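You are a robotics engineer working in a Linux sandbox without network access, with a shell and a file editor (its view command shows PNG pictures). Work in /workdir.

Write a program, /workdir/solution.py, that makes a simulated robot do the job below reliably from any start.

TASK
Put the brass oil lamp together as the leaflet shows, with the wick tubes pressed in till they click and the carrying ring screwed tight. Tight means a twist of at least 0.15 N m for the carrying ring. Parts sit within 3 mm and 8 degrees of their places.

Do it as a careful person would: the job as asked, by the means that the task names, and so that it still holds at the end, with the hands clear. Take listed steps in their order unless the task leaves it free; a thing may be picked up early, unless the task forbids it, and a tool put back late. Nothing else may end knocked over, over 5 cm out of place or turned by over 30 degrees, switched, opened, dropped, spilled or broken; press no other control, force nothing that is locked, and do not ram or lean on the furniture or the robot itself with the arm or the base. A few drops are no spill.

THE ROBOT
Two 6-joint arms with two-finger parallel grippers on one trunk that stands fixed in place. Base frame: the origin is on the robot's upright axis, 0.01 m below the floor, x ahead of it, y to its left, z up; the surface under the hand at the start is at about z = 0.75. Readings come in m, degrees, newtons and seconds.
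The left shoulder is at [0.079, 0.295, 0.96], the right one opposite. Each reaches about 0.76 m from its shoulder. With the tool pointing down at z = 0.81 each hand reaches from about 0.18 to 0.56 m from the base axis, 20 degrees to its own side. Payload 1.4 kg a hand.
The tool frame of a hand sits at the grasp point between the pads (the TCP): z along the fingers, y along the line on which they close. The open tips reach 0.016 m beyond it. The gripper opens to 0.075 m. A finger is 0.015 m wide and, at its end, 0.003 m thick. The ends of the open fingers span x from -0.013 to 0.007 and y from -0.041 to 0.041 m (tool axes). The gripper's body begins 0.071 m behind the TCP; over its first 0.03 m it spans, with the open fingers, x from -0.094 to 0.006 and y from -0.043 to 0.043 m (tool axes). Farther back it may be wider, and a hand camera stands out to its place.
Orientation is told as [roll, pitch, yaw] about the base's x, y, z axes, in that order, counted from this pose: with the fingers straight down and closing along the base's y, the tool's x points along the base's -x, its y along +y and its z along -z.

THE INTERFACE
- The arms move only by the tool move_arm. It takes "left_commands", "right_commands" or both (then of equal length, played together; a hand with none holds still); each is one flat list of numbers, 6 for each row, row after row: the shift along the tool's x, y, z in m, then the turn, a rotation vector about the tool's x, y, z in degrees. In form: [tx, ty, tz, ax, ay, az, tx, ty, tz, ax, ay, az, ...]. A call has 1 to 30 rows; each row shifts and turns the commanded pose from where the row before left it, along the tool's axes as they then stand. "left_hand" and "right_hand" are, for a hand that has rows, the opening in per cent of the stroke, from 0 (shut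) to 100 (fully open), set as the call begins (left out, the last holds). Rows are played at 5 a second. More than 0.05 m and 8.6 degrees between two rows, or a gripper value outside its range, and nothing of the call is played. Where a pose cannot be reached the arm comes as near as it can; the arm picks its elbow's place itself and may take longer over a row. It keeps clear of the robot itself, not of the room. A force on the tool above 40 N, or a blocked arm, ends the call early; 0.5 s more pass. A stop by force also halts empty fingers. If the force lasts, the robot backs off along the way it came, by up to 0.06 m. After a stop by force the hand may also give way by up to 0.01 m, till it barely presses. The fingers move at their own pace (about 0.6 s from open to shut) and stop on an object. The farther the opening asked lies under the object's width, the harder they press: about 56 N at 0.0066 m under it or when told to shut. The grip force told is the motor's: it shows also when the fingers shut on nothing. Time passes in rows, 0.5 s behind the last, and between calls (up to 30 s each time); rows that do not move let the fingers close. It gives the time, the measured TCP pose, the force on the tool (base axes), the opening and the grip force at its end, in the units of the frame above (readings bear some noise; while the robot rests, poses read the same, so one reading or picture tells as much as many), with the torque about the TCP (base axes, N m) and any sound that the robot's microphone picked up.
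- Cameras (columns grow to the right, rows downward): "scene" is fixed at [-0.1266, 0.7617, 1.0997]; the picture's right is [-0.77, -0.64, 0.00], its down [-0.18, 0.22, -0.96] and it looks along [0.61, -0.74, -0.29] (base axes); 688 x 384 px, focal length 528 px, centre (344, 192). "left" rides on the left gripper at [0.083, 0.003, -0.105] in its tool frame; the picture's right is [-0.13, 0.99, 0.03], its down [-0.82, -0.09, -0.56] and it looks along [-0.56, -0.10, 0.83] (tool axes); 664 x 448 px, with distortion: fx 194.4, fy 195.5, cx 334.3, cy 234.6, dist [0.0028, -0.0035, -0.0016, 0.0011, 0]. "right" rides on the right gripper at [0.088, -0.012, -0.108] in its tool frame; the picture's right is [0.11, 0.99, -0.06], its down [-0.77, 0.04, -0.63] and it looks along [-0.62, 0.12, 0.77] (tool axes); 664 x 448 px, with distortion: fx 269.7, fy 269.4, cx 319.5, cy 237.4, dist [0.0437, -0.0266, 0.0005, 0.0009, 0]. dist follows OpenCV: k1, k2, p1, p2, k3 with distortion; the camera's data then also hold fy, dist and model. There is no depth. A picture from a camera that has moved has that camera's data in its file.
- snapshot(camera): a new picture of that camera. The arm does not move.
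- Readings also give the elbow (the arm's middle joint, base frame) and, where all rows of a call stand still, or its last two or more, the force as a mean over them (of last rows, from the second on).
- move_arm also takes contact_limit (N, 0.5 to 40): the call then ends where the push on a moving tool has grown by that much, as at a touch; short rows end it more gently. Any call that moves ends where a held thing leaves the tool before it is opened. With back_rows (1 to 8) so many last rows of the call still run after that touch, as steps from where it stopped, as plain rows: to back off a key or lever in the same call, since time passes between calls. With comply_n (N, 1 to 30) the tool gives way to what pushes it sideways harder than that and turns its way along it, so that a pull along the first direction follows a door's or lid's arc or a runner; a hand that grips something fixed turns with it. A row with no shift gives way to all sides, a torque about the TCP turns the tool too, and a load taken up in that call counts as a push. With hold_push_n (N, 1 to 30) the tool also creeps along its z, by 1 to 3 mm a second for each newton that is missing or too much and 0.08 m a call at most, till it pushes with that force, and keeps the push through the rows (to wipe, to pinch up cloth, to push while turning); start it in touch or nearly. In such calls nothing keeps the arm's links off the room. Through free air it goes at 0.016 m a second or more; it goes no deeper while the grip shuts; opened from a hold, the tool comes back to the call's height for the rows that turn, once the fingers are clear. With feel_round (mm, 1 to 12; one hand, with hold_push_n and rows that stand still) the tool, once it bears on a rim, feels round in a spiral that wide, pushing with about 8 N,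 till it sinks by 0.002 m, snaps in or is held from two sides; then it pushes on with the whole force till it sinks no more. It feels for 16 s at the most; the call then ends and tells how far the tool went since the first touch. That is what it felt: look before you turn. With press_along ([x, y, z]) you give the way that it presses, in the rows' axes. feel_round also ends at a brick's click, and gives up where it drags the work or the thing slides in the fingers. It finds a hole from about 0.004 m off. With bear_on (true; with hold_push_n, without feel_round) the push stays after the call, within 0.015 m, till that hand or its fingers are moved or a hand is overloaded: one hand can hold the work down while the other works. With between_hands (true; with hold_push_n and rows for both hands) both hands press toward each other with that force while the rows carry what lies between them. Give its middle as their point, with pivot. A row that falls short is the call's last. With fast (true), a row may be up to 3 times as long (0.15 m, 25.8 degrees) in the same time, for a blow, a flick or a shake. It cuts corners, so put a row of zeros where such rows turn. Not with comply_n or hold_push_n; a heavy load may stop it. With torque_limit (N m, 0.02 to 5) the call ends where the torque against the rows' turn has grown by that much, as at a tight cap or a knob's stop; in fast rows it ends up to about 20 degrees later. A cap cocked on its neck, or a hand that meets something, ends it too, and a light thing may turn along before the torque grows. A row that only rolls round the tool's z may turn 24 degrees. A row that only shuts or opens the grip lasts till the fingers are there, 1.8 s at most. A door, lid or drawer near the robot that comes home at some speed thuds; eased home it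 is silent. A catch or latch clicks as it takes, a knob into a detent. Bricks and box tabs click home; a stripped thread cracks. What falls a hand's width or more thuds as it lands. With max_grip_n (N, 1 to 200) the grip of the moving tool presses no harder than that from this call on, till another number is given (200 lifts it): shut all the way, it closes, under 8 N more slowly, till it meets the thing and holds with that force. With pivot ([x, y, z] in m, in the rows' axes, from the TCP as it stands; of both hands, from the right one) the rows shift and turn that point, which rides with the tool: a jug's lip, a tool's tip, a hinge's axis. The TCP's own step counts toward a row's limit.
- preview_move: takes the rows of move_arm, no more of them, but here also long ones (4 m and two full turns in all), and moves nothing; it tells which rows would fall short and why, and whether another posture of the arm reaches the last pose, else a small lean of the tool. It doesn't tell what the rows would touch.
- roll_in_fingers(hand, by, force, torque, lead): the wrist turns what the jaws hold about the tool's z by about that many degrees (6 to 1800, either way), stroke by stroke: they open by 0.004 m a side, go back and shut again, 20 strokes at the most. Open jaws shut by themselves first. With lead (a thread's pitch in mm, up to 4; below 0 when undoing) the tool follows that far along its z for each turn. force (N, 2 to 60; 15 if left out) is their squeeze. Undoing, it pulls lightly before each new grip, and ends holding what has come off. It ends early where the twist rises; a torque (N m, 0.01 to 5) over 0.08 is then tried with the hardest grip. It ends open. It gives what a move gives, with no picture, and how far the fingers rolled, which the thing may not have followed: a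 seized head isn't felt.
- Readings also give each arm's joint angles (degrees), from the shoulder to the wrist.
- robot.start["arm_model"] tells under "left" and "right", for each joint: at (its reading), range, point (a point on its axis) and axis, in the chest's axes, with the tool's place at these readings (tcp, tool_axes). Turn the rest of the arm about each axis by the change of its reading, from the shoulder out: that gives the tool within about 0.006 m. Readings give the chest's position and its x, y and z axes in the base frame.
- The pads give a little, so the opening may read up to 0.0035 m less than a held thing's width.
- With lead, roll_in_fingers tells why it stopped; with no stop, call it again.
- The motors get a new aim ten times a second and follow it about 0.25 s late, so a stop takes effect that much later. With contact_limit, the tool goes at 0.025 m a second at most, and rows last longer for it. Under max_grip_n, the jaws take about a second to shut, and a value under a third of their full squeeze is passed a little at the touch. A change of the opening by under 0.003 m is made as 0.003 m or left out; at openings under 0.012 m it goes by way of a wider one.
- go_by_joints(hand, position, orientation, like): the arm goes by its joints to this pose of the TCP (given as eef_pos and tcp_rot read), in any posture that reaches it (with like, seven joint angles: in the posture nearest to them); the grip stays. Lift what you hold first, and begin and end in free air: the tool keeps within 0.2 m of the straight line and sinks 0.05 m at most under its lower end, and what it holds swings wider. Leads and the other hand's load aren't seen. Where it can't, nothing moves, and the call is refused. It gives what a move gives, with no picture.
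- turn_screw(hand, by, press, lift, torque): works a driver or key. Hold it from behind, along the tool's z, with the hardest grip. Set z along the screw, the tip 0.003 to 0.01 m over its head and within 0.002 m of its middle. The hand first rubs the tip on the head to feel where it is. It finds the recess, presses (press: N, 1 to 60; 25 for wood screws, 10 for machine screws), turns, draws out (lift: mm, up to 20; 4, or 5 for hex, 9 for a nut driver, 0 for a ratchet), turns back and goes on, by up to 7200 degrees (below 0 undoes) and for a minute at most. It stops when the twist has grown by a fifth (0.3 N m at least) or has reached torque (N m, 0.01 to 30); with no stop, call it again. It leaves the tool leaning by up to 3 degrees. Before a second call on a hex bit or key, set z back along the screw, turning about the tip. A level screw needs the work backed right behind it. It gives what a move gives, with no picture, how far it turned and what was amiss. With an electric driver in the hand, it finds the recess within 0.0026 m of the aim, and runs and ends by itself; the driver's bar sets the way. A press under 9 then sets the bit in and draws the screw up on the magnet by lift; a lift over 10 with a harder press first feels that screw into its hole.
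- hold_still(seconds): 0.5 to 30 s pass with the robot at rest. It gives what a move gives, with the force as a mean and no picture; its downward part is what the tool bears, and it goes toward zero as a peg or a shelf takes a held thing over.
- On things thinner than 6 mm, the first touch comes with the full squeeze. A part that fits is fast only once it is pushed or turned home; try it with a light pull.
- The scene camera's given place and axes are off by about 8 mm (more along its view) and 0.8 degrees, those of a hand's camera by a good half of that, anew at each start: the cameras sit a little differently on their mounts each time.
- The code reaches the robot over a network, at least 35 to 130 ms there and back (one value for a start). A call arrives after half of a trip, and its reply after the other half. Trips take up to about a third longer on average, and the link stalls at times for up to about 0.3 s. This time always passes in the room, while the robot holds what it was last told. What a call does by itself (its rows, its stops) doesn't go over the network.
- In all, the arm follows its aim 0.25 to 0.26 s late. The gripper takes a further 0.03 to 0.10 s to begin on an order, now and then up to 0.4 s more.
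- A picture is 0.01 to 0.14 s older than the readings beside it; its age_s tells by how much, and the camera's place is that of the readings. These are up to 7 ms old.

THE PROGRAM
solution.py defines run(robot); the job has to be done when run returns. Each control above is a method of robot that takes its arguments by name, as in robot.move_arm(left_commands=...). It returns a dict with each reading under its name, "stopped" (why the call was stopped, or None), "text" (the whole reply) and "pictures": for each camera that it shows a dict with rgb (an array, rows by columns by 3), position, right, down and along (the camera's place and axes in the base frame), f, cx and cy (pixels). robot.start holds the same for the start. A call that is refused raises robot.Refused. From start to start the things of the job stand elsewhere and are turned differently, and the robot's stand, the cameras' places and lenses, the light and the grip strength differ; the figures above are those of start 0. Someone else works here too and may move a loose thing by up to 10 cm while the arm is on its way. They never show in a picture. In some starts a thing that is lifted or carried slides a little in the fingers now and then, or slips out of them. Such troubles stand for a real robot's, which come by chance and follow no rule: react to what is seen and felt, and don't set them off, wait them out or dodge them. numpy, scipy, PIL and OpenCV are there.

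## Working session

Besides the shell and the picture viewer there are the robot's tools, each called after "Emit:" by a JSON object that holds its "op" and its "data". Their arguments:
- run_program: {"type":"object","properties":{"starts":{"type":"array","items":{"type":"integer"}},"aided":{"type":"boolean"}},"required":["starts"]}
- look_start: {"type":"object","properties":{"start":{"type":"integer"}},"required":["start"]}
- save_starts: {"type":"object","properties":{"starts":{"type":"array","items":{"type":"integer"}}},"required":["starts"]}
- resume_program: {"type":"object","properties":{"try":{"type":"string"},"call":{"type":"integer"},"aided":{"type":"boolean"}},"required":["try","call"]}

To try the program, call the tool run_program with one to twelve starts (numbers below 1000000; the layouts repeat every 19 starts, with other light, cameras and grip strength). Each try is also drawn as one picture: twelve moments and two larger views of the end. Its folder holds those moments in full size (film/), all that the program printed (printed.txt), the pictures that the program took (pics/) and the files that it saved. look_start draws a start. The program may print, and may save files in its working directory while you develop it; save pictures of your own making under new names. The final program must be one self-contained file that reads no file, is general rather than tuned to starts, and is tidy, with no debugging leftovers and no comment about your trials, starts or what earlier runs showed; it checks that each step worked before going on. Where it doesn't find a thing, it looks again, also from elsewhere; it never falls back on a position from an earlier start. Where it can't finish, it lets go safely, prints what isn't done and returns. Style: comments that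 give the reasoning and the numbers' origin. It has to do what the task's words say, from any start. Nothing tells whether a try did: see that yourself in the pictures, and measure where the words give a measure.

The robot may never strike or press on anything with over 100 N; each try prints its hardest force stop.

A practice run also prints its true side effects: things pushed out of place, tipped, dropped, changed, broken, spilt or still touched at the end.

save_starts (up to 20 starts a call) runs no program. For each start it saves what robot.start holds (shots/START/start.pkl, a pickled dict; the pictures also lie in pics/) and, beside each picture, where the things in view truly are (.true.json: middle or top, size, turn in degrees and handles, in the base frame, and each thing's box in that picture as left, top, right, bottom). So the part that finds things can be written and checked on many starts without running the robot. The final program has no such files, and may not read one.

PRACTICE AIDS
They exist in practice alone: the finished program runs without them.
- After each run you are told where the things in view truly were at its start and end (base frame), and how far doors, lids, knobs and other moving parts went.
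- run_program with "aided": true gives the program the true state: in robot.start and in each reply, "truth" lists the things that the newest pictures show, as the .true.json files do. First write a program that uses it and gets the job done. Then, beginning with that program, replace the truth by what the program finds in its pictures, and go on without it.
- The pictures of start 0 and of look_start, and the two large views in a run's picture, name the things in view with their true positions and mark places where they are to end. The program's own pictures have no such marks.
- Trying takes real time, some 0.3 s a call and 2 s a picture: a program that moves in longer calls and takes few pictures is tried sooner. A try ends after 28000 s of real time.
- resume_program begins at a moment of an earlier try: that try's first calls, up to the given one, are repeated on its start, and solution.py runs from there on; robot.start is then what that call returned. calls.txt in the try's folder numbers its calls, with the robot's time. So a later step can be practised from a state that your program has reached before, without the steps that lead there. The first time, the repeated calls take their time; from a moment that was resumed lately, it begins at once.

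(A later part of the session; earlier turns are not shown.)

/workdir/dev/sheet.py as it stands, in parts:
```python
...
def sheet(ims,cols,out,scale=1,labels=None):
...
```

View /workdir/runs/058_start113/film.png

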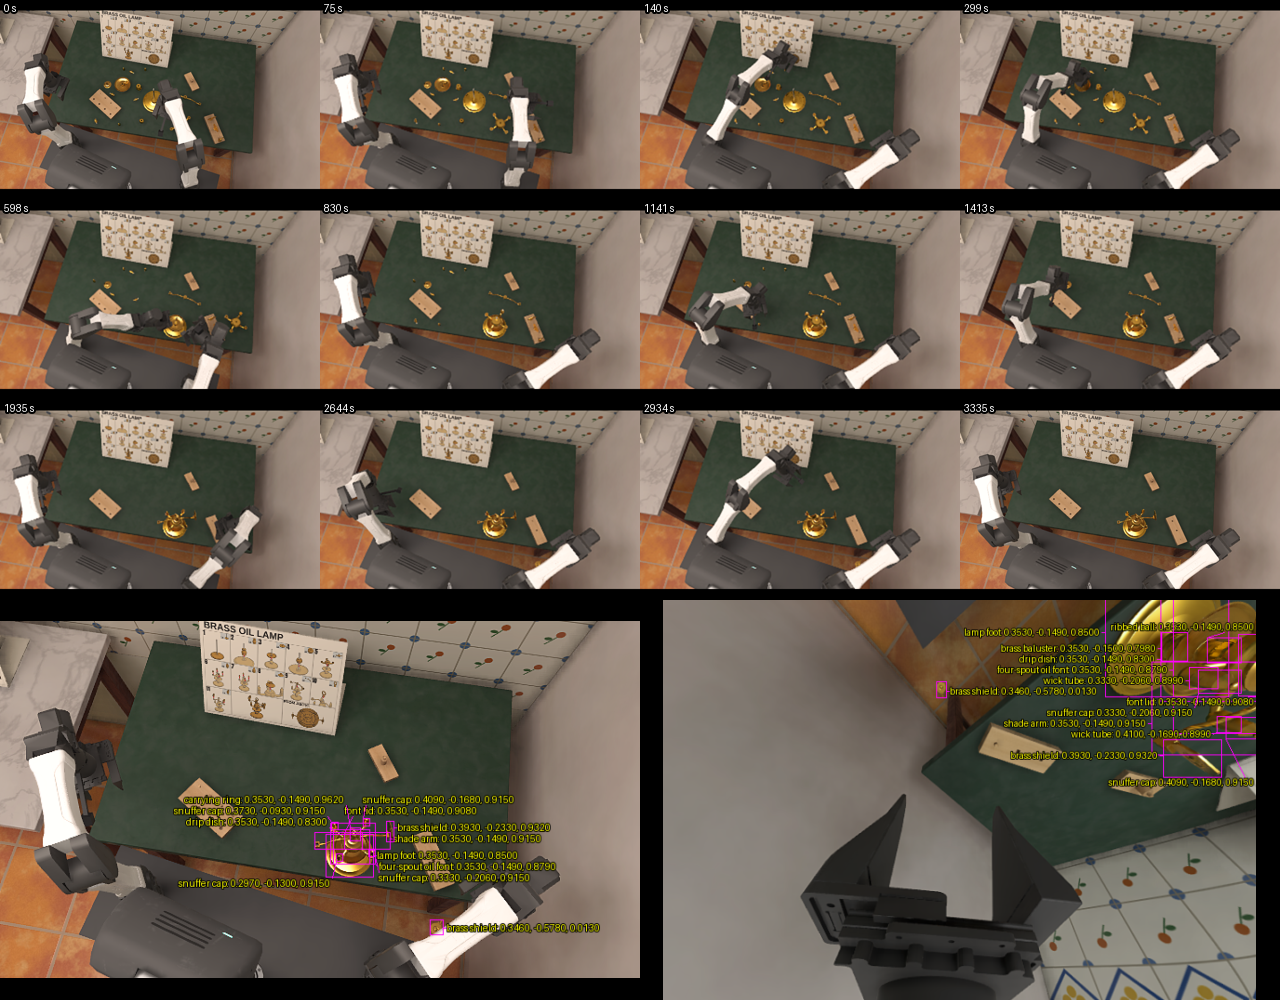

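```bash
cd /workdir && cat src/70_handling.py
```

```text
# ---------------------------------------------------------------- handling

class Handling(Stock):
    """Takes parts up and sets them down."""

    def space_at(self, arm, thing, **changes):
        """An arm's room for taking a part."""
        space = self.space(arm, other=PARK, **changes)
        space.floor = min(thing.lowest, self.table.z + 0.003)
        return space

    def plan(self, thing, site, fine=False):
        grips = [best_grip(thing, site, self.space_at(arm, thing), self.space(arm, [thing], other=PARK), fine)
                 for arm in ([site.arm] if site.arm else self.arms)
                 if norm(thing.middle[:2] - arm.root[:2]) < 0.74 + thing.shape.radius]
        grip = min(filter(None, grips), key=lambda grip: grip.cost, default=None)
        log('plan', thing.kind, thing.middle.round(3), round(deg(np.arccos(.99999 * thing.T[2, 2]))), grip and (grip.arm.name, round(float(grip.cost), 2), grip.hold.spot, round(deg(np.arctan2(-grip.tool[2, 0], -grip.tool[2, 2]))), site.goals[grip.goal][:3, 3].round(3), round(deg(np.arccos(.99999 * site.goals[grip.goal][2, 2])))))
        return grip

    def within_reach(self, thing, bearable, **changes):
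        """Whether a hand could take a part at a bearable cost if the table were changed so."""
        return any(picking(self.space_at(arm, thing, **changes), thing, hold, *grips_on(thing, hold)).min(initial=99) < bearable
                   for hold in HOLDS[thing.kind] if hold.cost < bearable for arm in self.arms)

    def remoteness(self, thing):
        return min(norm((thing.middle - arm.root)[:2]) for arm in self.arms)

    def reach(self, arm, tool, opening=None):
        self.travel(arm, arm.joints_for(tool), opening)

    def in_dish(self, thing):
        return thing.kind == "cap" and thing.lowest > self.table.z + 0.001 and any(
            part.kind == "dish" and norm((part.middle - thing.middle)[:2]) < 0.05 for part in self.parts)

    def refit(self, thing, views):
        """Corrects a loose part's pose. If the last view does not bear it out, it is sought anew."""
        if self.in_dish(thing):
            return
        before = thing.middle   #dev
        lying = abs(thing.T[2, 2]) < 0.997
        play = freedom(0.003, 0.002, 0.05 if lying else 0.005, 0.08 * (lying or thing.kind in FOLD))
        outlines = fit(views, [([thing], play)], self.parts)[0][0]
        log('refit', thing.kind, ((thing.middle - before) / MM).round(1), np.round([likeness([o]) for o in outlines], 2))
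        show(views, [thing])
        if likeness(outlines) < 0.25 or len(outlines[-1].support) > 15 and likeness(outlines[-1:]) < 0.15:
            self.lose(thing)
            raise Failed(f"the {thing.kind} is no longer where it was")

    def examine(self, thing):
        views = self.close_ups(thing.middle, viewing_distance(thing.shape.radius), 2, thing)
        if thing.kind == "tube":
            twin, others = end_for_end(thing), [part for part in self.parts if part is not thing]
            if any(best is twin for _, best in rated([copy.copy(thing), twin], views, others, 0.05)[:1]):
                log('FLIPPED')
                thing.T = twin.T
        self.refit(thing, views)
        return views

    def arrive(self, arm, tool, depth):
        """Brings the open fingers round something, to within a millimetre or two."""
        aside = apply(inv(tool), arm.tool[:3, 3])
        if norm(aside[1]) > 0.003:   # in line first, lest a finger land on it
            arm.glide(tool @ pose(aside * (1, 0, 1)))
        for bearable in (2.2, 2.6, 3, 4):
            arm.glide(tool)
            if norm(arm.tool[:3, 3] - tool[:3, 3]) > 0.012:
                break
            arm.trim(Z * depth, apply(tool, Z * depth), 1.3 * MM, 1.3 * MM, 4)
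            miss = apply(arm.tool, Z * depth) - apply(tool, Z * depth)
            log('  arrived', (miss / MM).round(1), (aside / MM).round(1))
            if norm(miss) < bearable * MM:
                return
            arm.glide(tool @ pose(-0.025 * Z))
        raise Failed("the fingers do not get to their place")

    def take(self, thing, grip, views):
        arm, hold = grip.arm, grip.hold
        arm.tried += (thing.T @ grip.tool,)
        self.park(self.rig.other(arm))
        self.reach(arm, thing.T @ grip.tool @ pose(-0.04 * Z), opening_for(hold))
        view = self.look(arm)
        if self.part("foot") in self.doubted:
            raise Failed("the foot is not where it was")
        self.refit(thing, views + [view])
        try:
            self.arrive(arm, thing.T @ grip.tool, hold.depth * MM)
        except Failed:   # a fingertip has met something that is not on the map
            self.table.bar(apply(thing.T @ grip.tool, TIP + np.outer((-1, 1), (arm.opening / 2 + 0.002) * Y)))
            raise
        arm.close(hold.squeeze)
        log('  closed', arm.opening, (step_between(thing.T @ grip.tool, arm.tool) / MM).round(1))
        if abs(arm.opening / MM - hold.width * thing.scale) > min(4, 0.7 * hold.width):
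            if thing.kind != "foot":
                self.lose(thing)
            raise Failed(f"the fingers missed the {thing.kind}")
        thing.in_hand, thing.home, arm.held = squeezed(thing, hold, inv(thing.T) @ arm.tool), thing.T, thing
        start = arm.tool
        if thing.kind == "shield" and thing.T[2, 2] > 0.95:
            self.draw_out(arm, thing)
        if thing.kind != "foot":
            self.lift(arm, thing.home[2, 3] + 0.04 - thing.T[2, 3])
            log('  lifted', ((arm.tool - start)[:3, 3] / MM).round())
            if norm((arm.tool - start)[:3, 3]) < 0.022:   # a loose part's weight costs a few of the 40 mm at most
                arm.glide(start)
                self.release(arm)
                self.lose(thing)
                raise Failed(f"what was taken for the {thing.kind} does not come up")
        thing.lifted = arm.q

    def draw_out(self, arm, shield):
        """Draws a shield just out of its rack. The rack is light and may bind on the tang, which
        then does not show; it is put down again, and the fingers ease off for a moment."""
        start = arm.tool
        for _ in range(4):
            arm.glide(shifted(start, 0.02 * Z))
            tang = brassiness(self.look(arm), [shield.at(0, 0, z) for z in range(-2, 4)])
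            log('  tang', tang)
            if tang > 0.35:
                return
            arm.glide(start)
            arm.follow([arm.q], 2, opening=0.012)
            arm.close(arm.squeeze)
            start = arm.tool
            shield.in_hand = inv(start) @ shield.home
        raise Failed("the shield sticks in its rack")

    def lift(self, arm, height):
        """Goes up; at the end of its reach the arm has to draw in as well, and high up to lean."""
        if arm.held and self.under_lamp(arm.held):
            return arm.glide(self.way_out(arm), 0.005)
        inward = -heading(azimuth(arm.tool[:3, 3] - arm.root))
        goals = [nudged(arm.tool, height * np.r_[Z + share * inward, lean * np.cross(Z, inward)])
                 for share, lean in ((0, 0), (0.3, 0), (0.8, 0), (0, 3), (0, 6))]
        goal = next((goal for goal in goals if arm.line(goal) is not None), goals[0])
        arm.glide(goal)
        if arm.held:
            arm.weigh(goal)

    def under_lamp(self, thing):
        """Whether a part has fallen to where the lamp's dish or spouts overhang it."""
        return any(part.kind in ("dish", "font") and thing.middle[2] < part.middle[2] - 0.01
                   and 0.02 < norm((thing.middle - part.middle)[:2]) < part.shape.radius + thing.shape.radius
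                   for part in self.lamp)

    def way_out(self, arm):
        """The end of the straight move on which the hand has most room, and its part catches least on the lamp."""
        space, outline = self.space(arm), picked(arm.held.surface, 100)

        def room(step):
            path = arm.line(shifted(arm.tool, step), 0.005)
            points = outline + np.linspace(0.1, 1, 12)[:, None, None] * step
            depths = np.max([part.body.depth(apply(inv(part.T), points)).max(1) for part in self.lamp], 0)
            return -np.inf if path is None else space.clearance(path, None, 0.006).mean() - 3 * depths.clip(-0.002).mean()
        ways = [np.cos(rise) * heading(toward) + np.sin(rise) * Z for toward, rise in grid(compass(16), rad([12, 25, 40, 65]))]
        return shifted(arm.tool, max(0.06 * np.array([Z] + ways), key=room))

    def release(self, arm, back=0.04):
        arm.held = None
        arm.follow([arm.q], 1, opening=arm.opening + LET_GO)
        goals = [arm.tool @ pose(-back * Z) @ spin(Y, lean) for lean in (0, -0.1, 0.1, -0.25, 0.25)]
        arm.glide(next((goal for goal in goals if arm.line(goal) is not None), goals[0]), rest=0)

    def room(self, without):
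        """For each cell of the table, how far it is from anything that stands there, or from the edge."""
        free = (self.table.heights == 0) & (self.table.margin > 0)
        for part in self.parts:
            if part not in without:
                free[self.table.cell(part.surface)] = False
        return ndimage.distance_transform_edt(free) * self.table.CELL

    def handy(self, thing, site=None):
        """Poses on free table from which an arm can well take a part on to its site: at a middling
        distance, and turned to the arm as it will be there; or else lying with its top away from it."""
        # A shield cannot stand on the table. A lid that is let go at 60 degrees falls upright.
        rests = rad({"shield": [94], "lid": [0, 60, 135]}.get(thing.kind, RESTS[thing.kind]))
        T = spin(X, rests * np.sign(thing.T[2, 1] + 0.1)) @ pose(-thing.shape.middle)
        if thing.kind not in FOLD:
            T = T @ spin(Z, np.sign(thing.T[2, 1] + 0.1) * np.pi / 2 - azimuth(thing.T[2]))
        T[:, 2, 3] += self.table.z - apply(T, thing.shape.corners)[..., 2].min(1)
        spots = grid(np.arange(0.25, 0.6, 0.025), np.arange(-0.55, 0.56, 0.025), [0], compass(24))
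        goals = (pose(spots[:, :3]) @ spin(Z, spots[:, 3]) @ T[:, None]).reshape(-1, 4, 4)
        outline = apply(goals, picked(thinned(thing.shape.surface, 0.012), 40))
        lane = cKDTree(self.lane[:, :2]).query(self.table.spots)[0].reshape(self.table.heights.shape)
        room = np.minimum(self.room([thing]), lane - 0.09)[self.table.cell(outline)].min(1)
        goals, room = goals[room > 0.015], room[room > 0.015]
        spots, lying, costs = apply(goals, thing.shape.middle), goals[:, 2, 2] < 0.9, []
        for arm in self.arms:
            line, askew, unfit = (spots - arm.root)[:, :2], 0, False
            if site and thing.kind in FOLD:
                goal = site.goals[np.argmin(site.costs)]
                wanted = azimuth(goal[:3, 0]) - azimuth(goal[:3, 3] - arm.root)
                askew = wrap(azimuth(goals[:, :3, 0]) - azimuth(line) - wanted, 2 * np.pi / FOLD[thing.kind])
                # A shield that is taken lying goes in with the fingers nearly level, and square to its face.
                unfit = site.arm not in (None, arm) or thing.kind == "shield" and abs(np.cos(wanted)) > 0.7
            askew = np.where(lying, wrap(azimuth(goals[:, :3, 2]) - azimuth(line)), askew)
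            costs.append(((norm(line, axis=1) - np.where(lying, 0.33, 0.42)) / 0.07) ** 2 + (askew / 0.8) ** 2 + 20 * unfit)
        crowded = (np.maximum(0, 0.05 - room) / 0.02) ** 2 + (np.maximum(0, 0.33 - spots[:, 0]) / 0.05) ** 2
        way = norm(spots - thing.middle, axis=1)
        return Site(goals, np.min(costs, 0) + crowded + way / 0.25 + 2 * (way < 0.04) + 5 * (T[0, 2, 2] - goals[:, 2, 2]), 0)

    def halfway(self, thing, site):
        """The handy poses; those are cheapest that lie near the first from which a plan leads on to the site."""
        goals, costs = self.handy(thing, site)[:2]
        marks, untried, now = apply(goals, thing.shape.middle + np.outer((0, 0.06), Z)), costs.copy(), thing.T
        for _ in range(20):
            best = np.argmin(untried)
            apart = norm(marks - marks[best], axis=2).max(1)
            try:
                thing.T = goals[best]
                grip = self.plan(thing, site)
            finally:
                thing.T = now
            if grip and grip.cost < 12:
                return Site(goals, costs + np.minimum(apart / 0.025, 6), 0)
            untried[apart < 0.05] = np.inf
        return Site(goals, costs, 0)

    def set_down(self, arm, goal):
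        thing = arm.held
        above = shifted(goal, 0.02 * Z) @ inv(thing.in_hand)
        self.reach(arm, above)
        arm.weigh(above)
        arm.glide(shifted(above, -0.0215 * Z), 0.006)
        thing.T = shifted(goal, (thing.middle - apply(goal, thing.shape.middle)) * (1, 1, 0))
        self.release(arm)

    def slide(self, arm, goal):
        """The foot weighs more than a hand may bear, so it stays on the table. Friction leaves it
        short of the hand's aim; the second stroke aims as much beyond the goal."""
        foot = arm.held
        tool = goal @ inv(foot.in_hand)
        arm.glide(tool, 0.006)
        log('  slid', (step_between(goal, foot.T) / MM).round(), arm.force)
        arm.glide(shifted(tool, (tool - arm.tool)[:3, 3] * (1, 1, 0)), 0.006)
        log('  slid', (step_between(goal, foot.T) / MM).round(), arm.force)
        foot.T = shifted(goal, (arm.tool - tool)[:3, 3] * (1, 1, 0))
        self.release(arm)

    def move(self, thing, site, views):
        """Puts a part elsewhere on the table."""
        near = self.remoteness(thing) < 0.7   # at full stretch only the very tips get hold, and shoot it off
        grip = self.plan(thing, site) or near and self.plan(thing, site, fine=True)
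        if not grip:
            self.unblock(thing)
            raise Failed(f"there is no way to get hold of the {thing.kind}")
        self.take(thing, grip, views)
        (self.slide if thing.kind == "foot" else self.set_down)(grip.arm, site.goals[grip.goal])

    def put_aside(self, thing):
        self.uncover(thing)
        views = self.examine(thing)
        self.move(thing, self.handy(thing), views)

    def put_back(self, arm):
        """Sets a held part down where it was taken; if that is awkward or has been tried, on free table."""
        thing = arm.held
        goals, costs = self.handy(thing)[:2]
        if thing.home is not None:
            homes, thing.home = thing.home @ spin(Z, compass(FOLD.get(thing.kind, 24))), None
            goals, costs = np.vstack([homes, goals]), np.r_[np.zeros(len(homes)), costs + 8]
        site = Site(goals, costs + np.random.rand(len(goals)), 0)
        costs = placing(self.space(arm, [thing], other=PARK), site, arm.opening, thing.in_hand)
        log('put back', np.argmin(costs), costs.min())
        self.set_down(arm, goals[np.argmin(costs)])

    def uncover(self, thing):
        """Moves any larger part under which a part has rolled, lest it be lifted along."""
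        above = thing.surface + np.arange(0.005, 0.04, 0.002)[:, None, None] * Z
        for other in [] if self.in_dish(thing) else self.loose():
            if other.kind in ("dish", "font", "arm") and other.shape.radius > thing.shape.radius:
                if cKDTree(other.surface).query(above, distance_upper_bound=MM)[0].min() < MM:
                    log('UNCOVER', thing.kind, other.kind)
                    self.put_aside(other)

    def unblock(self, thing):
        """Moves a neighbour that bars the way to a part; else shifts the part without a grip, and seeks it anew."""
        others = [part for part in self.loose() if part is not thing and part.kind != "foot"]
        others.sort(key=lambda part: norm(part.middle - thing.middle))
        for other in [] if self.within_reach(thing, 15) else others[:4]:
            if self.within_reach(thing, 15, without=[other]) and self.within_reach(other, 7):
                return self.put_aside(other)
        if thing.kind != "foot":
            first = [self.drag] if self.remoteness(thing) > 0.6 else []   # the others may take it farther still
            with contextlib.suppress(Failed):
                for remedy in first + [self.overturn, self.nudge, self.drag]:
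                    if remedy(thing):
                        break
            self.lose(thing)

    def overturn(self, dish):
        """Rights a dish that lies on its boss: one finger slides under its rim, which is 6 mm over the
        table, and swings it over the far edge."""
        if dish.kind != "dish" or dish.T[2, 2] > -0.9:
            return False
        toward, lean, roll = grid(compass(48) + np.random.rand(), rad([58, 62, 66, 70]), rad([-90, 90])).T
        ahead, middle, opening = heading(toward), np.r_[dish.middle[:2], self.table.z + 0.004], 0.04
        tools = hand_pose(middle - 0.034 * ahead, toward, lean, roll)
        tools = tools @ pose(np.outer(np.sign(tools[:, 2, 1]), opening / 2 * Y) - TIP)
        before = shifted(tools, -0.025 * ahead)
        arc = [shifted(tools, 0.1 * (1 - np.cos(a)) * ahead + (0.085 * np.sin(a) - 0.002) * Z)
               for a in rad([0, 30, 60, 90, 110])]
        landing = middle + 0.1 * ahead
        room = self.room([dish])[self.table.cell(landing)]
        costs = 30 * norm(landing[:, :2] - (0.4, 0), axis=1) - 100 * np.minimum(room, 0.06)
        arm, n = self.begin_stroke(dish, costs - 10 * lean, opening, before, tools, arc[2])
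        for station in arc if arm else []:
            arm.glide(station[n], 0.006)
        return bool(arm)

    def begin_stroke(self, thing, costs, opening, starts, ends, beyond):
        """Picks the cheapest of some strokes at a part for which a hand has room, and brings that hand
        to its start. Returns the arm (None if there is no room) and the stroke's number."""
        above = shifted(starts, 0.04 * Z)
        totals = [comfort(self.space(arm, [thing], other=PARK), ends,
                          comfort(self.space(arm, other=PARK), starts, costs, opening, above, above, 400),
                          opening, starts, beyond, 200) for arm in self.arms]
        k, n = np.unravel_index(np.argmin(totals), np.shape(totals))
        log('stroke', k, np.min(totals), starts[n][:3, 2])
        if np.isinf(totals[k][n]):
            return None, n
        arm = self.arms[k]
        self.park(self.rig.other(arm))
        self.reach(arm, above[n], opening)
        arm.glide(starts[n], 0.006)
        arm.trim(TIP, apply(starts[n], TIP), 1.5 * MM, 1.5 * MM, 4)
        return arm, n

    def nudge(self, thing):
        """Pushes a part from behind."""
        toward, lean, push = grid(compass(16), rad([0, 20, 40]), compass(16) + np.random.rand()).T
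        surface, push = thing.surface, heading(push)
        middle = surface[np.argmin(norm(surface - thing.middle, axis=1))] if thing.kind == "arm" else thing.middle
        middle = np.r_[middle[:2], max(middle[2] - 0.002, self.table.z + 0.005)]
        behind = (middle - surface) @ push.T * (np.abs((surface - middle) @ cross(push, Z).T) < 0.012)
        tools = hand_pose(middle - push * (behind.max(0)[:, None] + 0.012), toward, lean) @ pose(-0.014 * Z)
        return self.shove(thing, tools, push, 0, 0)

    def drag(self, thing):
        """Draws a part in by the friction on its top, which the hand reaches some 30 mm farther out than
        its sides. Borne on a little behind its middle, it neither turns nor tips."""
        surface, towards = thing.surface, [azimuth(thing.middle - arm.root) for arm in self.arms]
        tops = picked(surface[surface[:, 2] > surface[:, 2].max() - MM], 16)
        top, toward, lean, roll, aside = grid(range(len(tops)), towards, rad([20, 40, 50, 60, 65, 70]), rad([0, -90, 90]),
                                              rad([-50, -25, 0, 25, 50])).T
        tops, push = tops[np.int32(top)], -heading(toward + aside)
        tools = hand_pose(tops, toward, lean, roll) @ pose(-TIP)
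        tools[:, 2, 3] += tops[:, 2] + 0.003 - apply(tools, TIP_CORNERS)[..., 2].min(1)
        return self.shove(thing, tools, push, norm((tops + 0.005 * push - thing.middle)[:, :2], axis=1) / 0.002, 5)

    def shove(self, thing, tools, pushes, costs, press):
        """Moves a part toward free table with the closed fingertips, from the best of these poses along
        its push, bearing down with press (N). Tells whether any of them could be reached."""
        steps = 0.045 * pushes
        room = self.room([thing])[self.table.cell(picked(thing.surface, 40) + 0.8 * steps[:, None])]
        costs += 30 * norm((thing.middle + steps)[:, :2] - (0.4, 0), axis=1) - 200 * np.minimum(room, 0.03).mean(1)
        ends, away = shifted(tools, steps), shifted(tools, 0.8 * steps + 0.04 * Z)
        arm, n = self.begin_stroke(thing, costs, 0.002, tools, ends, away)
        if arm:
            if press:
                arm.glide(shifted(arm.tool, -0.007 * Z), 0.004)
            arm.glide(shifted(arm.tool, steps[n]), 0.005, lead=-press * arm.jacobian(arm.q, TIP)[2] / arm.STIFFNESS)
            log('  shoved', press, (step_between(ends[n], arm.tool) / MM).round(), arm.force)
            arm.glide(away[n], 0.006)
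        return bool(arm)

    def fetch(self, kind, site):
        """Takes up a part of this kind with a grip that suits the site, if need be after laying it
        better. Returns the arm that holds it."""
        things = [part for part in self.loose() if part.kind == kind]
        if not things:
            raise Failed(f"no {kind} is to be found")
        grips = [self.plan(thing, site) for thing in things] if len(things) > 1 else [None]
        thing = things[np.argmin([grip.cost if grip else np.inf for grip in grips])]
        self.uncover(thing)
        for bearable in (7, 12, np.inf, np.inf):
            views = self.examine(thing)
            racked = kind == "shield" and thing.T[2, 2] > 0.95   # it could only be laid worse
            grip = self.plan(thing, site) or racked and self.plan(thing, site, fine=True)
            better = None if grip and (grip.cost < bearable or racked) else self.halfway(thing, site)
            if grip and not (better and self.plan(thing, better)):
                self.take(thing, grip, views)
                return grip.arm
            self.move(thing, better, views)
        raise Failed(f"there is no way to bring the {kind} to its place")
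```

```bash
cd /workdir && awk '$2>1830 && $2<2040' runs/058_start113/calls.txt | tr '\n' ';' | sed 's/ s / /g' | cut -c1-4000; echo; ls runs/058_start113/pics | sed -n 1,6p; cat runs/058_start113/pics/$(ls runs/058_start113/pics | grep json | sed -n 300p) | head -c 900; cat dev/crop.py
```

```text
1101 1831.1 move_arm;1102 1832.3 move_arm;1103 1833.4 move_arm;1104 1834.6 move_arm;1105 1835.8 move_arm;1106 1837.1 move_arm;1107 1838.3 move_arm;1108 1839.2 go_by_joints;1109 1842.2 move_arm;1110 1843.0 go_by_joints;1111 1846.5 move_arm;1112 1846.6 snapshot;1113 1847.6 go_by_joints;1114 1853.8 move_arm;1115 1853.9 snapshot;1116 1855.1 go_by_joints;1117 1859.9 move_arm;1118 1864.5 move_arm;1119 1864.5 snapshot;1120 1865.4 go_by_joints;1121 1868.6 move_arm;1122 1868.7 snapshot;1123 1871.7 go_by_joints;1124 1876.1 move_arm;1125 1876.1 snapshot;1126 1877.1 go_by_joints;1127 1881.1 move_arm;1128 1881.1 snapshot;1129 1882.1 go_by_joints;1130 1885.3 move_arm;1131 1885.3 snapshot;1132 1886.3 go_by_joints;1133 1889.3 move_arm;1134 1889.3 snapshot;1135 1890.3 go_by_joints;1136 1895.5 move_arm;1137 1895.6 snapshot;1138 1900.1 go_by_joints;1139 1902.7 move_arm;1140 1902.7 snapshot;1141 1903.7 go_by_joints;1142 1907.6 move_arm;1143 1907.7 snapshot;1144 1908.6 go_by_joints;1145 1911.8 move_arm;1146 1911.8 snapshot;1147 1912.8 go_by_joints;1148 1918.6 move_arm;1149 1918.7 snapshot;1150 1919.6 go_by_joints;1151 1923.2 move_arm;1152 1923.3 snapshot;1153 1927.9 go_by_joints;1154 1930.8 move_arm;1155 1930.9 snapshot;1156 1931.9 go_by_joints;1157 1935.1 move_arm;1158 1935.1 snapshot;1159 1936.1 go_by_joints;1160 1938.5 move_arm;1161 1938.5 snapshot;1162 1939.7 go_by_joints;1163 1944.6 move_arm;1164 1944.7 snapshot;1165 1946.3 go_by_joints;1166 1949.7 move_arm;1167 1949.8 snapshot;1168 1950.8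 go_by_joints;1169 1955.4 move_arm;1170 1955.4 snapshot;1171 1956.4 go_by_joints;1172 1959.0 move_arm;1173 1959.1 snapshot;1174 1960.3 go_by_joints;1175 1966.5 move_arm;1176 1966.5 snapshot;1177 1967.7 go_by_joints;1178 1973.7 move_arm;1179 1973.7 snapshot;1180 1978.7 go_by_joints;1181 1984.5 move_arm;1182 1984.5 snapshot;1183 1985.5 go_by_joints;1184 1990.3 move_arm;1185 1990.3 snapshot;1186 1991.3 go_by_joints;1187 1994.8 move_arm;1188 1994.9 snapshot;1189 1995.8 go_by_joints;1190 1998.4 move_arm;1191 1998.5 snapshot;1192 1999.4 go_by_joints;1193 2002.2 move_arm;1194 2002.2 snapshot;1195 2004.7 go_by_joints;1196 2007.7 move_arm;1197 2007.8 snapshot;1198 2008.7 go_by_joints;1199 2012.5 move_arm;1200 2012.5 snapshot;1201 2013.5 go_by_joints;1202 2016.4 move_arm;1203 2016.5 snapshot;1204 2017.4 go_by_joints;1205 2021.6 move_arm;1206 2021.7 snapshot;1207 2022.6 go_by_joints;1208 2024.7 move_arm;1209 2024.8 snapshot;1210 2026.3 go_by_joints;1211 2029.9 move_arm;1212 2030.8 go_by_joints;1213 2034.6 move_arm;1214 2034.7 snapshot;1215 2035.6 go_by_joints;1216 2038.2 move_arm;1217 2038.3 snapshot;1218 2039.2 go_by_joints;

000_left.json
000_left.png
000_right.json
000_right.png
000_scene.json
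000_scene.png
{"position": [0.5487, 0.1973, 0.9637], "right": [-0.9434, -0.2873, 0.1659], "down": [-0.1794, 0.8624, 0.4734], "along": [-0.2791, 0.4168, -0.8651], "f": 207.7, "cx": 322.6, "cy": 225.2, "fy": 207.9, "dist": [0.0062, -0.0064, -0.0005, 0.0005, 0], "model": "radial", "age_s": 0.025}"""crop.py run x y z half(mm) calls... : crops of a built-file run's pictures round a point"""
import sys,json,glob,os,numpy as np,cv2
run=sys.argv[1]; p=np.array(list(map(float,sys.argv[2:5]))); half=float(sys.argv[5])/1000; tiles=[]
for n in sys.argv[6:]:
    f=glob.glob(f'/workdir/runs/{run}/pics/{int(n):03d}_*.png')[0]; d=json.load(open(f[:-3]+'json'))
    R=np.array([d['right'],d['down'],d['along']]); r=R@(p-d['position'])
    K=np.array([[d['f'],0,d['cx']],[0,d.get('fy',d['f']),d['cy']],[0,0,1]])
    uv=cv2.projectPoints(r[None],np.zeros(3),np.zeros(3),K,np.array(d.get('dist',[0.]*5)))[0].ravel()
    h=half*d['f']/np.linalg.norm(r); s=150/h
    t=cv2.warpAffine(cv2.imread(f),np.array([[s,0,150-s*uv[0]],[0,s,150-s*uv[1]]]),(300,300),flags=cv2.INTER_CUBIC)
    cv2.putText(t,os.path.basename(f)[:-4],(3,14),0,.5,(255,255,255)); tiles.append(t)
while len(tiles)%4: tiles.append(tiles[0]*0)
cv2.imwrite('/workdir/tmp/crop.png',np.vstack([np.hstack(tiles[i:i+4]) for i in range(0,len(tiles),4)]))
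```

```bash
cd /workdir && awk '$2>1640 && $2<1845' runs/058_start113/calls.txt | sed 's/ s / /g; s/move_arm/m/; s/snapshot/S/; s/go_by_joints/J/' | tr '\n' ';' | cut -c1-3500; echo; python - <<'EOF'
L=[l.split() for l in open('/workdir/runs/058_start113/calls.txt')]
n=0
for l in L:
    if l[3]=='snapshot':
        n+=1
        if 1700<float(l[1])<1870: print(n,l[0],l[1],end=' | ')
EOF
ls runs/058_start113/pics/*.png | wc -l; ls runs/058_start113/pics | grep png | sed -n 300,345p | tr '\n' ' '
```

```text
1003 1640.1 m;1004 1645.9 m;1005 1647.2 m;1006 1649.0 m;1007 1650.2 m;1008 1656.0 m;1009 1656.9 m;1010 1662.7 m;1011 1663.8 m;1012 1665.6 m;1013 1666.8 m;1014 1672.6 m;1015 1674.0 m;1016 1679.8 m;1017 1681.0 m;1018 1682.2 m;1019 1683.4 m;1020 1689.2 m;1021 1690.1 m;1022 1695.7 m;1023 1697.2 m;1024 1698.9 m;1025 1700.1 m;1026 1705.8 m;1027 1706.8 m;1028 1712.4 m;1029 1713.5 m;1030 1714.7 m;1031 1715.8 m;1032 1721.6 m;1033 1723.1 m;1034 1728.9 m;1035 1730.0 m;1036 1731.2 m;1037 1732.3 m;1038 1738.1 m;1039 1739.6 m;1040 1745.4 m;1041 1746.5 m;1042 1747.7 m;1043 1748.8 m;1044 1751.5 m;1045 1752.2 J;1046 1753.4 m;1047 1754.6 m;1048 1755.6 m;1049 1757.2 m;1050 1759.2 J;1051 1762.8 m;1052 1762.8 S;1053 1763.8 J;1054 1768.1 m;1055 1768.2 S;1056 1769.7 J;1057 1772.8 m;1058 1773.8 m;1059 1773.8 S;1060 1775.7 m;1061 1776.9 m;1062 1778.0 m;1063 1779.2 m;1064 1780.4 m;1065 1781.5 m;1066 1782.9 m;1067 1782.9 S;1068 1784.4 m;1069 1785.3 J;1070 1788.3 m;1071 1788.4 S;1072 1789.3 J;1073 1794.1 m;1074 1794.1 S;1075 1794.2 S;1076 1796.2 m;1077 1796.3 S;1078 1796.4 S;1079 1797.8 m;1080 1799.0 m;1081 1800.2 m;1082 1801.9 m;1083 1802.0 S;1084 1802.1 S;1085 1803.5 m;1086 1804.5 m;1087 1806.1 m;1088 1806.1 S;1089 1806.2 S;1090 1807.2 J;1091 1812.0 m;1092 1812.9 J;1093 1816.5 m;1094 1816.5 S;1095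 1817.6 J;1096 1822.5 m;1097 1822.6 S;1098 1824.4 J;1099 1829.2 m;1100 1829.2 S;1101 1831.1 m;1102 1832.3 m;1103 1833.4 m;1104 1834.6 m;1105 1835.8 m;1106 1837.1 m;1107 1838.3 m;1108 1839.2 J;1109 1842.2 m;1110 1843.0 J;

279 1052 1762.8 | 280 1055 1768.2 | 281 1059 1773.8 | 282 1067 1782.9 | 283 1071 1788.4 | 284 1074 1794.1 | 285 1075 1794.2 | 286 1077 1796.3 | 287 1078 1796.4 | 288 1083 1802.0 | 289 1084 1802.1 | 290 1088 1806.1 | 291 1089 1806.2 | 292 1094 1816.5 | 293 1097 1822.6 | 294 1100 1829.2 | 295 1112 1846.6 | 296 1115 1853.9 | 297 1119 1864.5 | 298 1122 1868.7 | 570
181_left.png 1824_left.png 1827_left.png 1830_left.png 1833_left.png 1836_left.png 1839_left.png 1842_left.png 1845_left.png 1848_left.png 1851_left.png 1854_left.png 1857_left.png 185_left.png 1860_left.png 1863_left.png 1866_left.png 1869_left.png 1872_left.png 1875_left.png 1878_left.png 1881_left.png 1884_left.png 1887_left.png 188_left.png 1890_left.png 1893_left.png 1896_left.png 1899_left.png 1902_left.png 1905_left.png 1908_left.png 1911_left.png 1914_left.png 1917_left.png 191_left.png 1920_left.png 1924_left.png 1927_left.png 1930_left.png 1933_left.png 1936_left.png 1941_right.png 1944_right.png 1947_right.png 1951_right.png 
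```

```bash
cd /workdir && ls runs/058_start113/pics | grep png | awk -F_ '$1>1045 && $1<1125' | tr '\n' ' '; python - <<'EOF'
import cv2,glob,numpy as np
fs=[glob.glob(f'/workdir/runs/058_start113/pics/{n}_*.png')[0] for n in (1059,1067,1094,1097,1100,1112)]
ims=[cv2.imread(f) for f in fs]
for f,i in zip(fs,ims): cv2.putText(i,f.split('/')[-1],(3,14),0,.5,(255,255,255))
cv2.imwrite('/workdir/tmp/sheet.png',np.vstack([np.hstack(ims[k:k+2]) for k in (0,2,4)]))
EOF
```

```text
1116_right.png 1119_right.png 1123_right.png Traceback (most recent call last):
  File "<stdin>", line 2, in <module>
IndexError: list index out of range
```

View /workdir/tmp/sheet.png

```text
The path /workdir/tmp/sheet.png does not exist. Please provide a valid path.
```

```bash
cd /workdir && ls runs/058_start113/pics | grep png | sort -n | sed -n 278,305p | tr '\n' ' '; python - <<'EOF'
import cv2,glob,numpy as np
al=sorted(glob.glob('/workdir/runs/058_start113/pics/*.png'),key=lambda f:int(f.split('/')[-1].split('_')[0]))[2:]
fs=[al[n] for n in (281,282,292,293,294,295)]
ims=[cv2.imread(f) for f in fs]
for f,i in zip(fs,ims): cv2.putText(i,f.split('/')[-1],(3,14),0,.5,(255,255,255))
cv2.imwrite('/workdir/tmp/sheet.png',np.vstack([np.hstack(ims[k:k+2]) for k in (0,2,4)]))
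EOF
```

```text
1036_right.png 1037_left.png 1041_right.png 1042_left.png 1116_right.png 1119_right.png 1123_right.png 1131_right.png 1135_right.png 1138_right.png 1139_left.png 1141_right.png 1142_left.png 1147_right.png 1148_left.png 1152_left.png 1153_right.png 1158_right.png 1161_right.png 1164_right.png 1177_right.png 1180_right.png 1184_right.png 1187_right.png 1190_right.png 1193_right.png 1196_right.png 1199_right.png 
```

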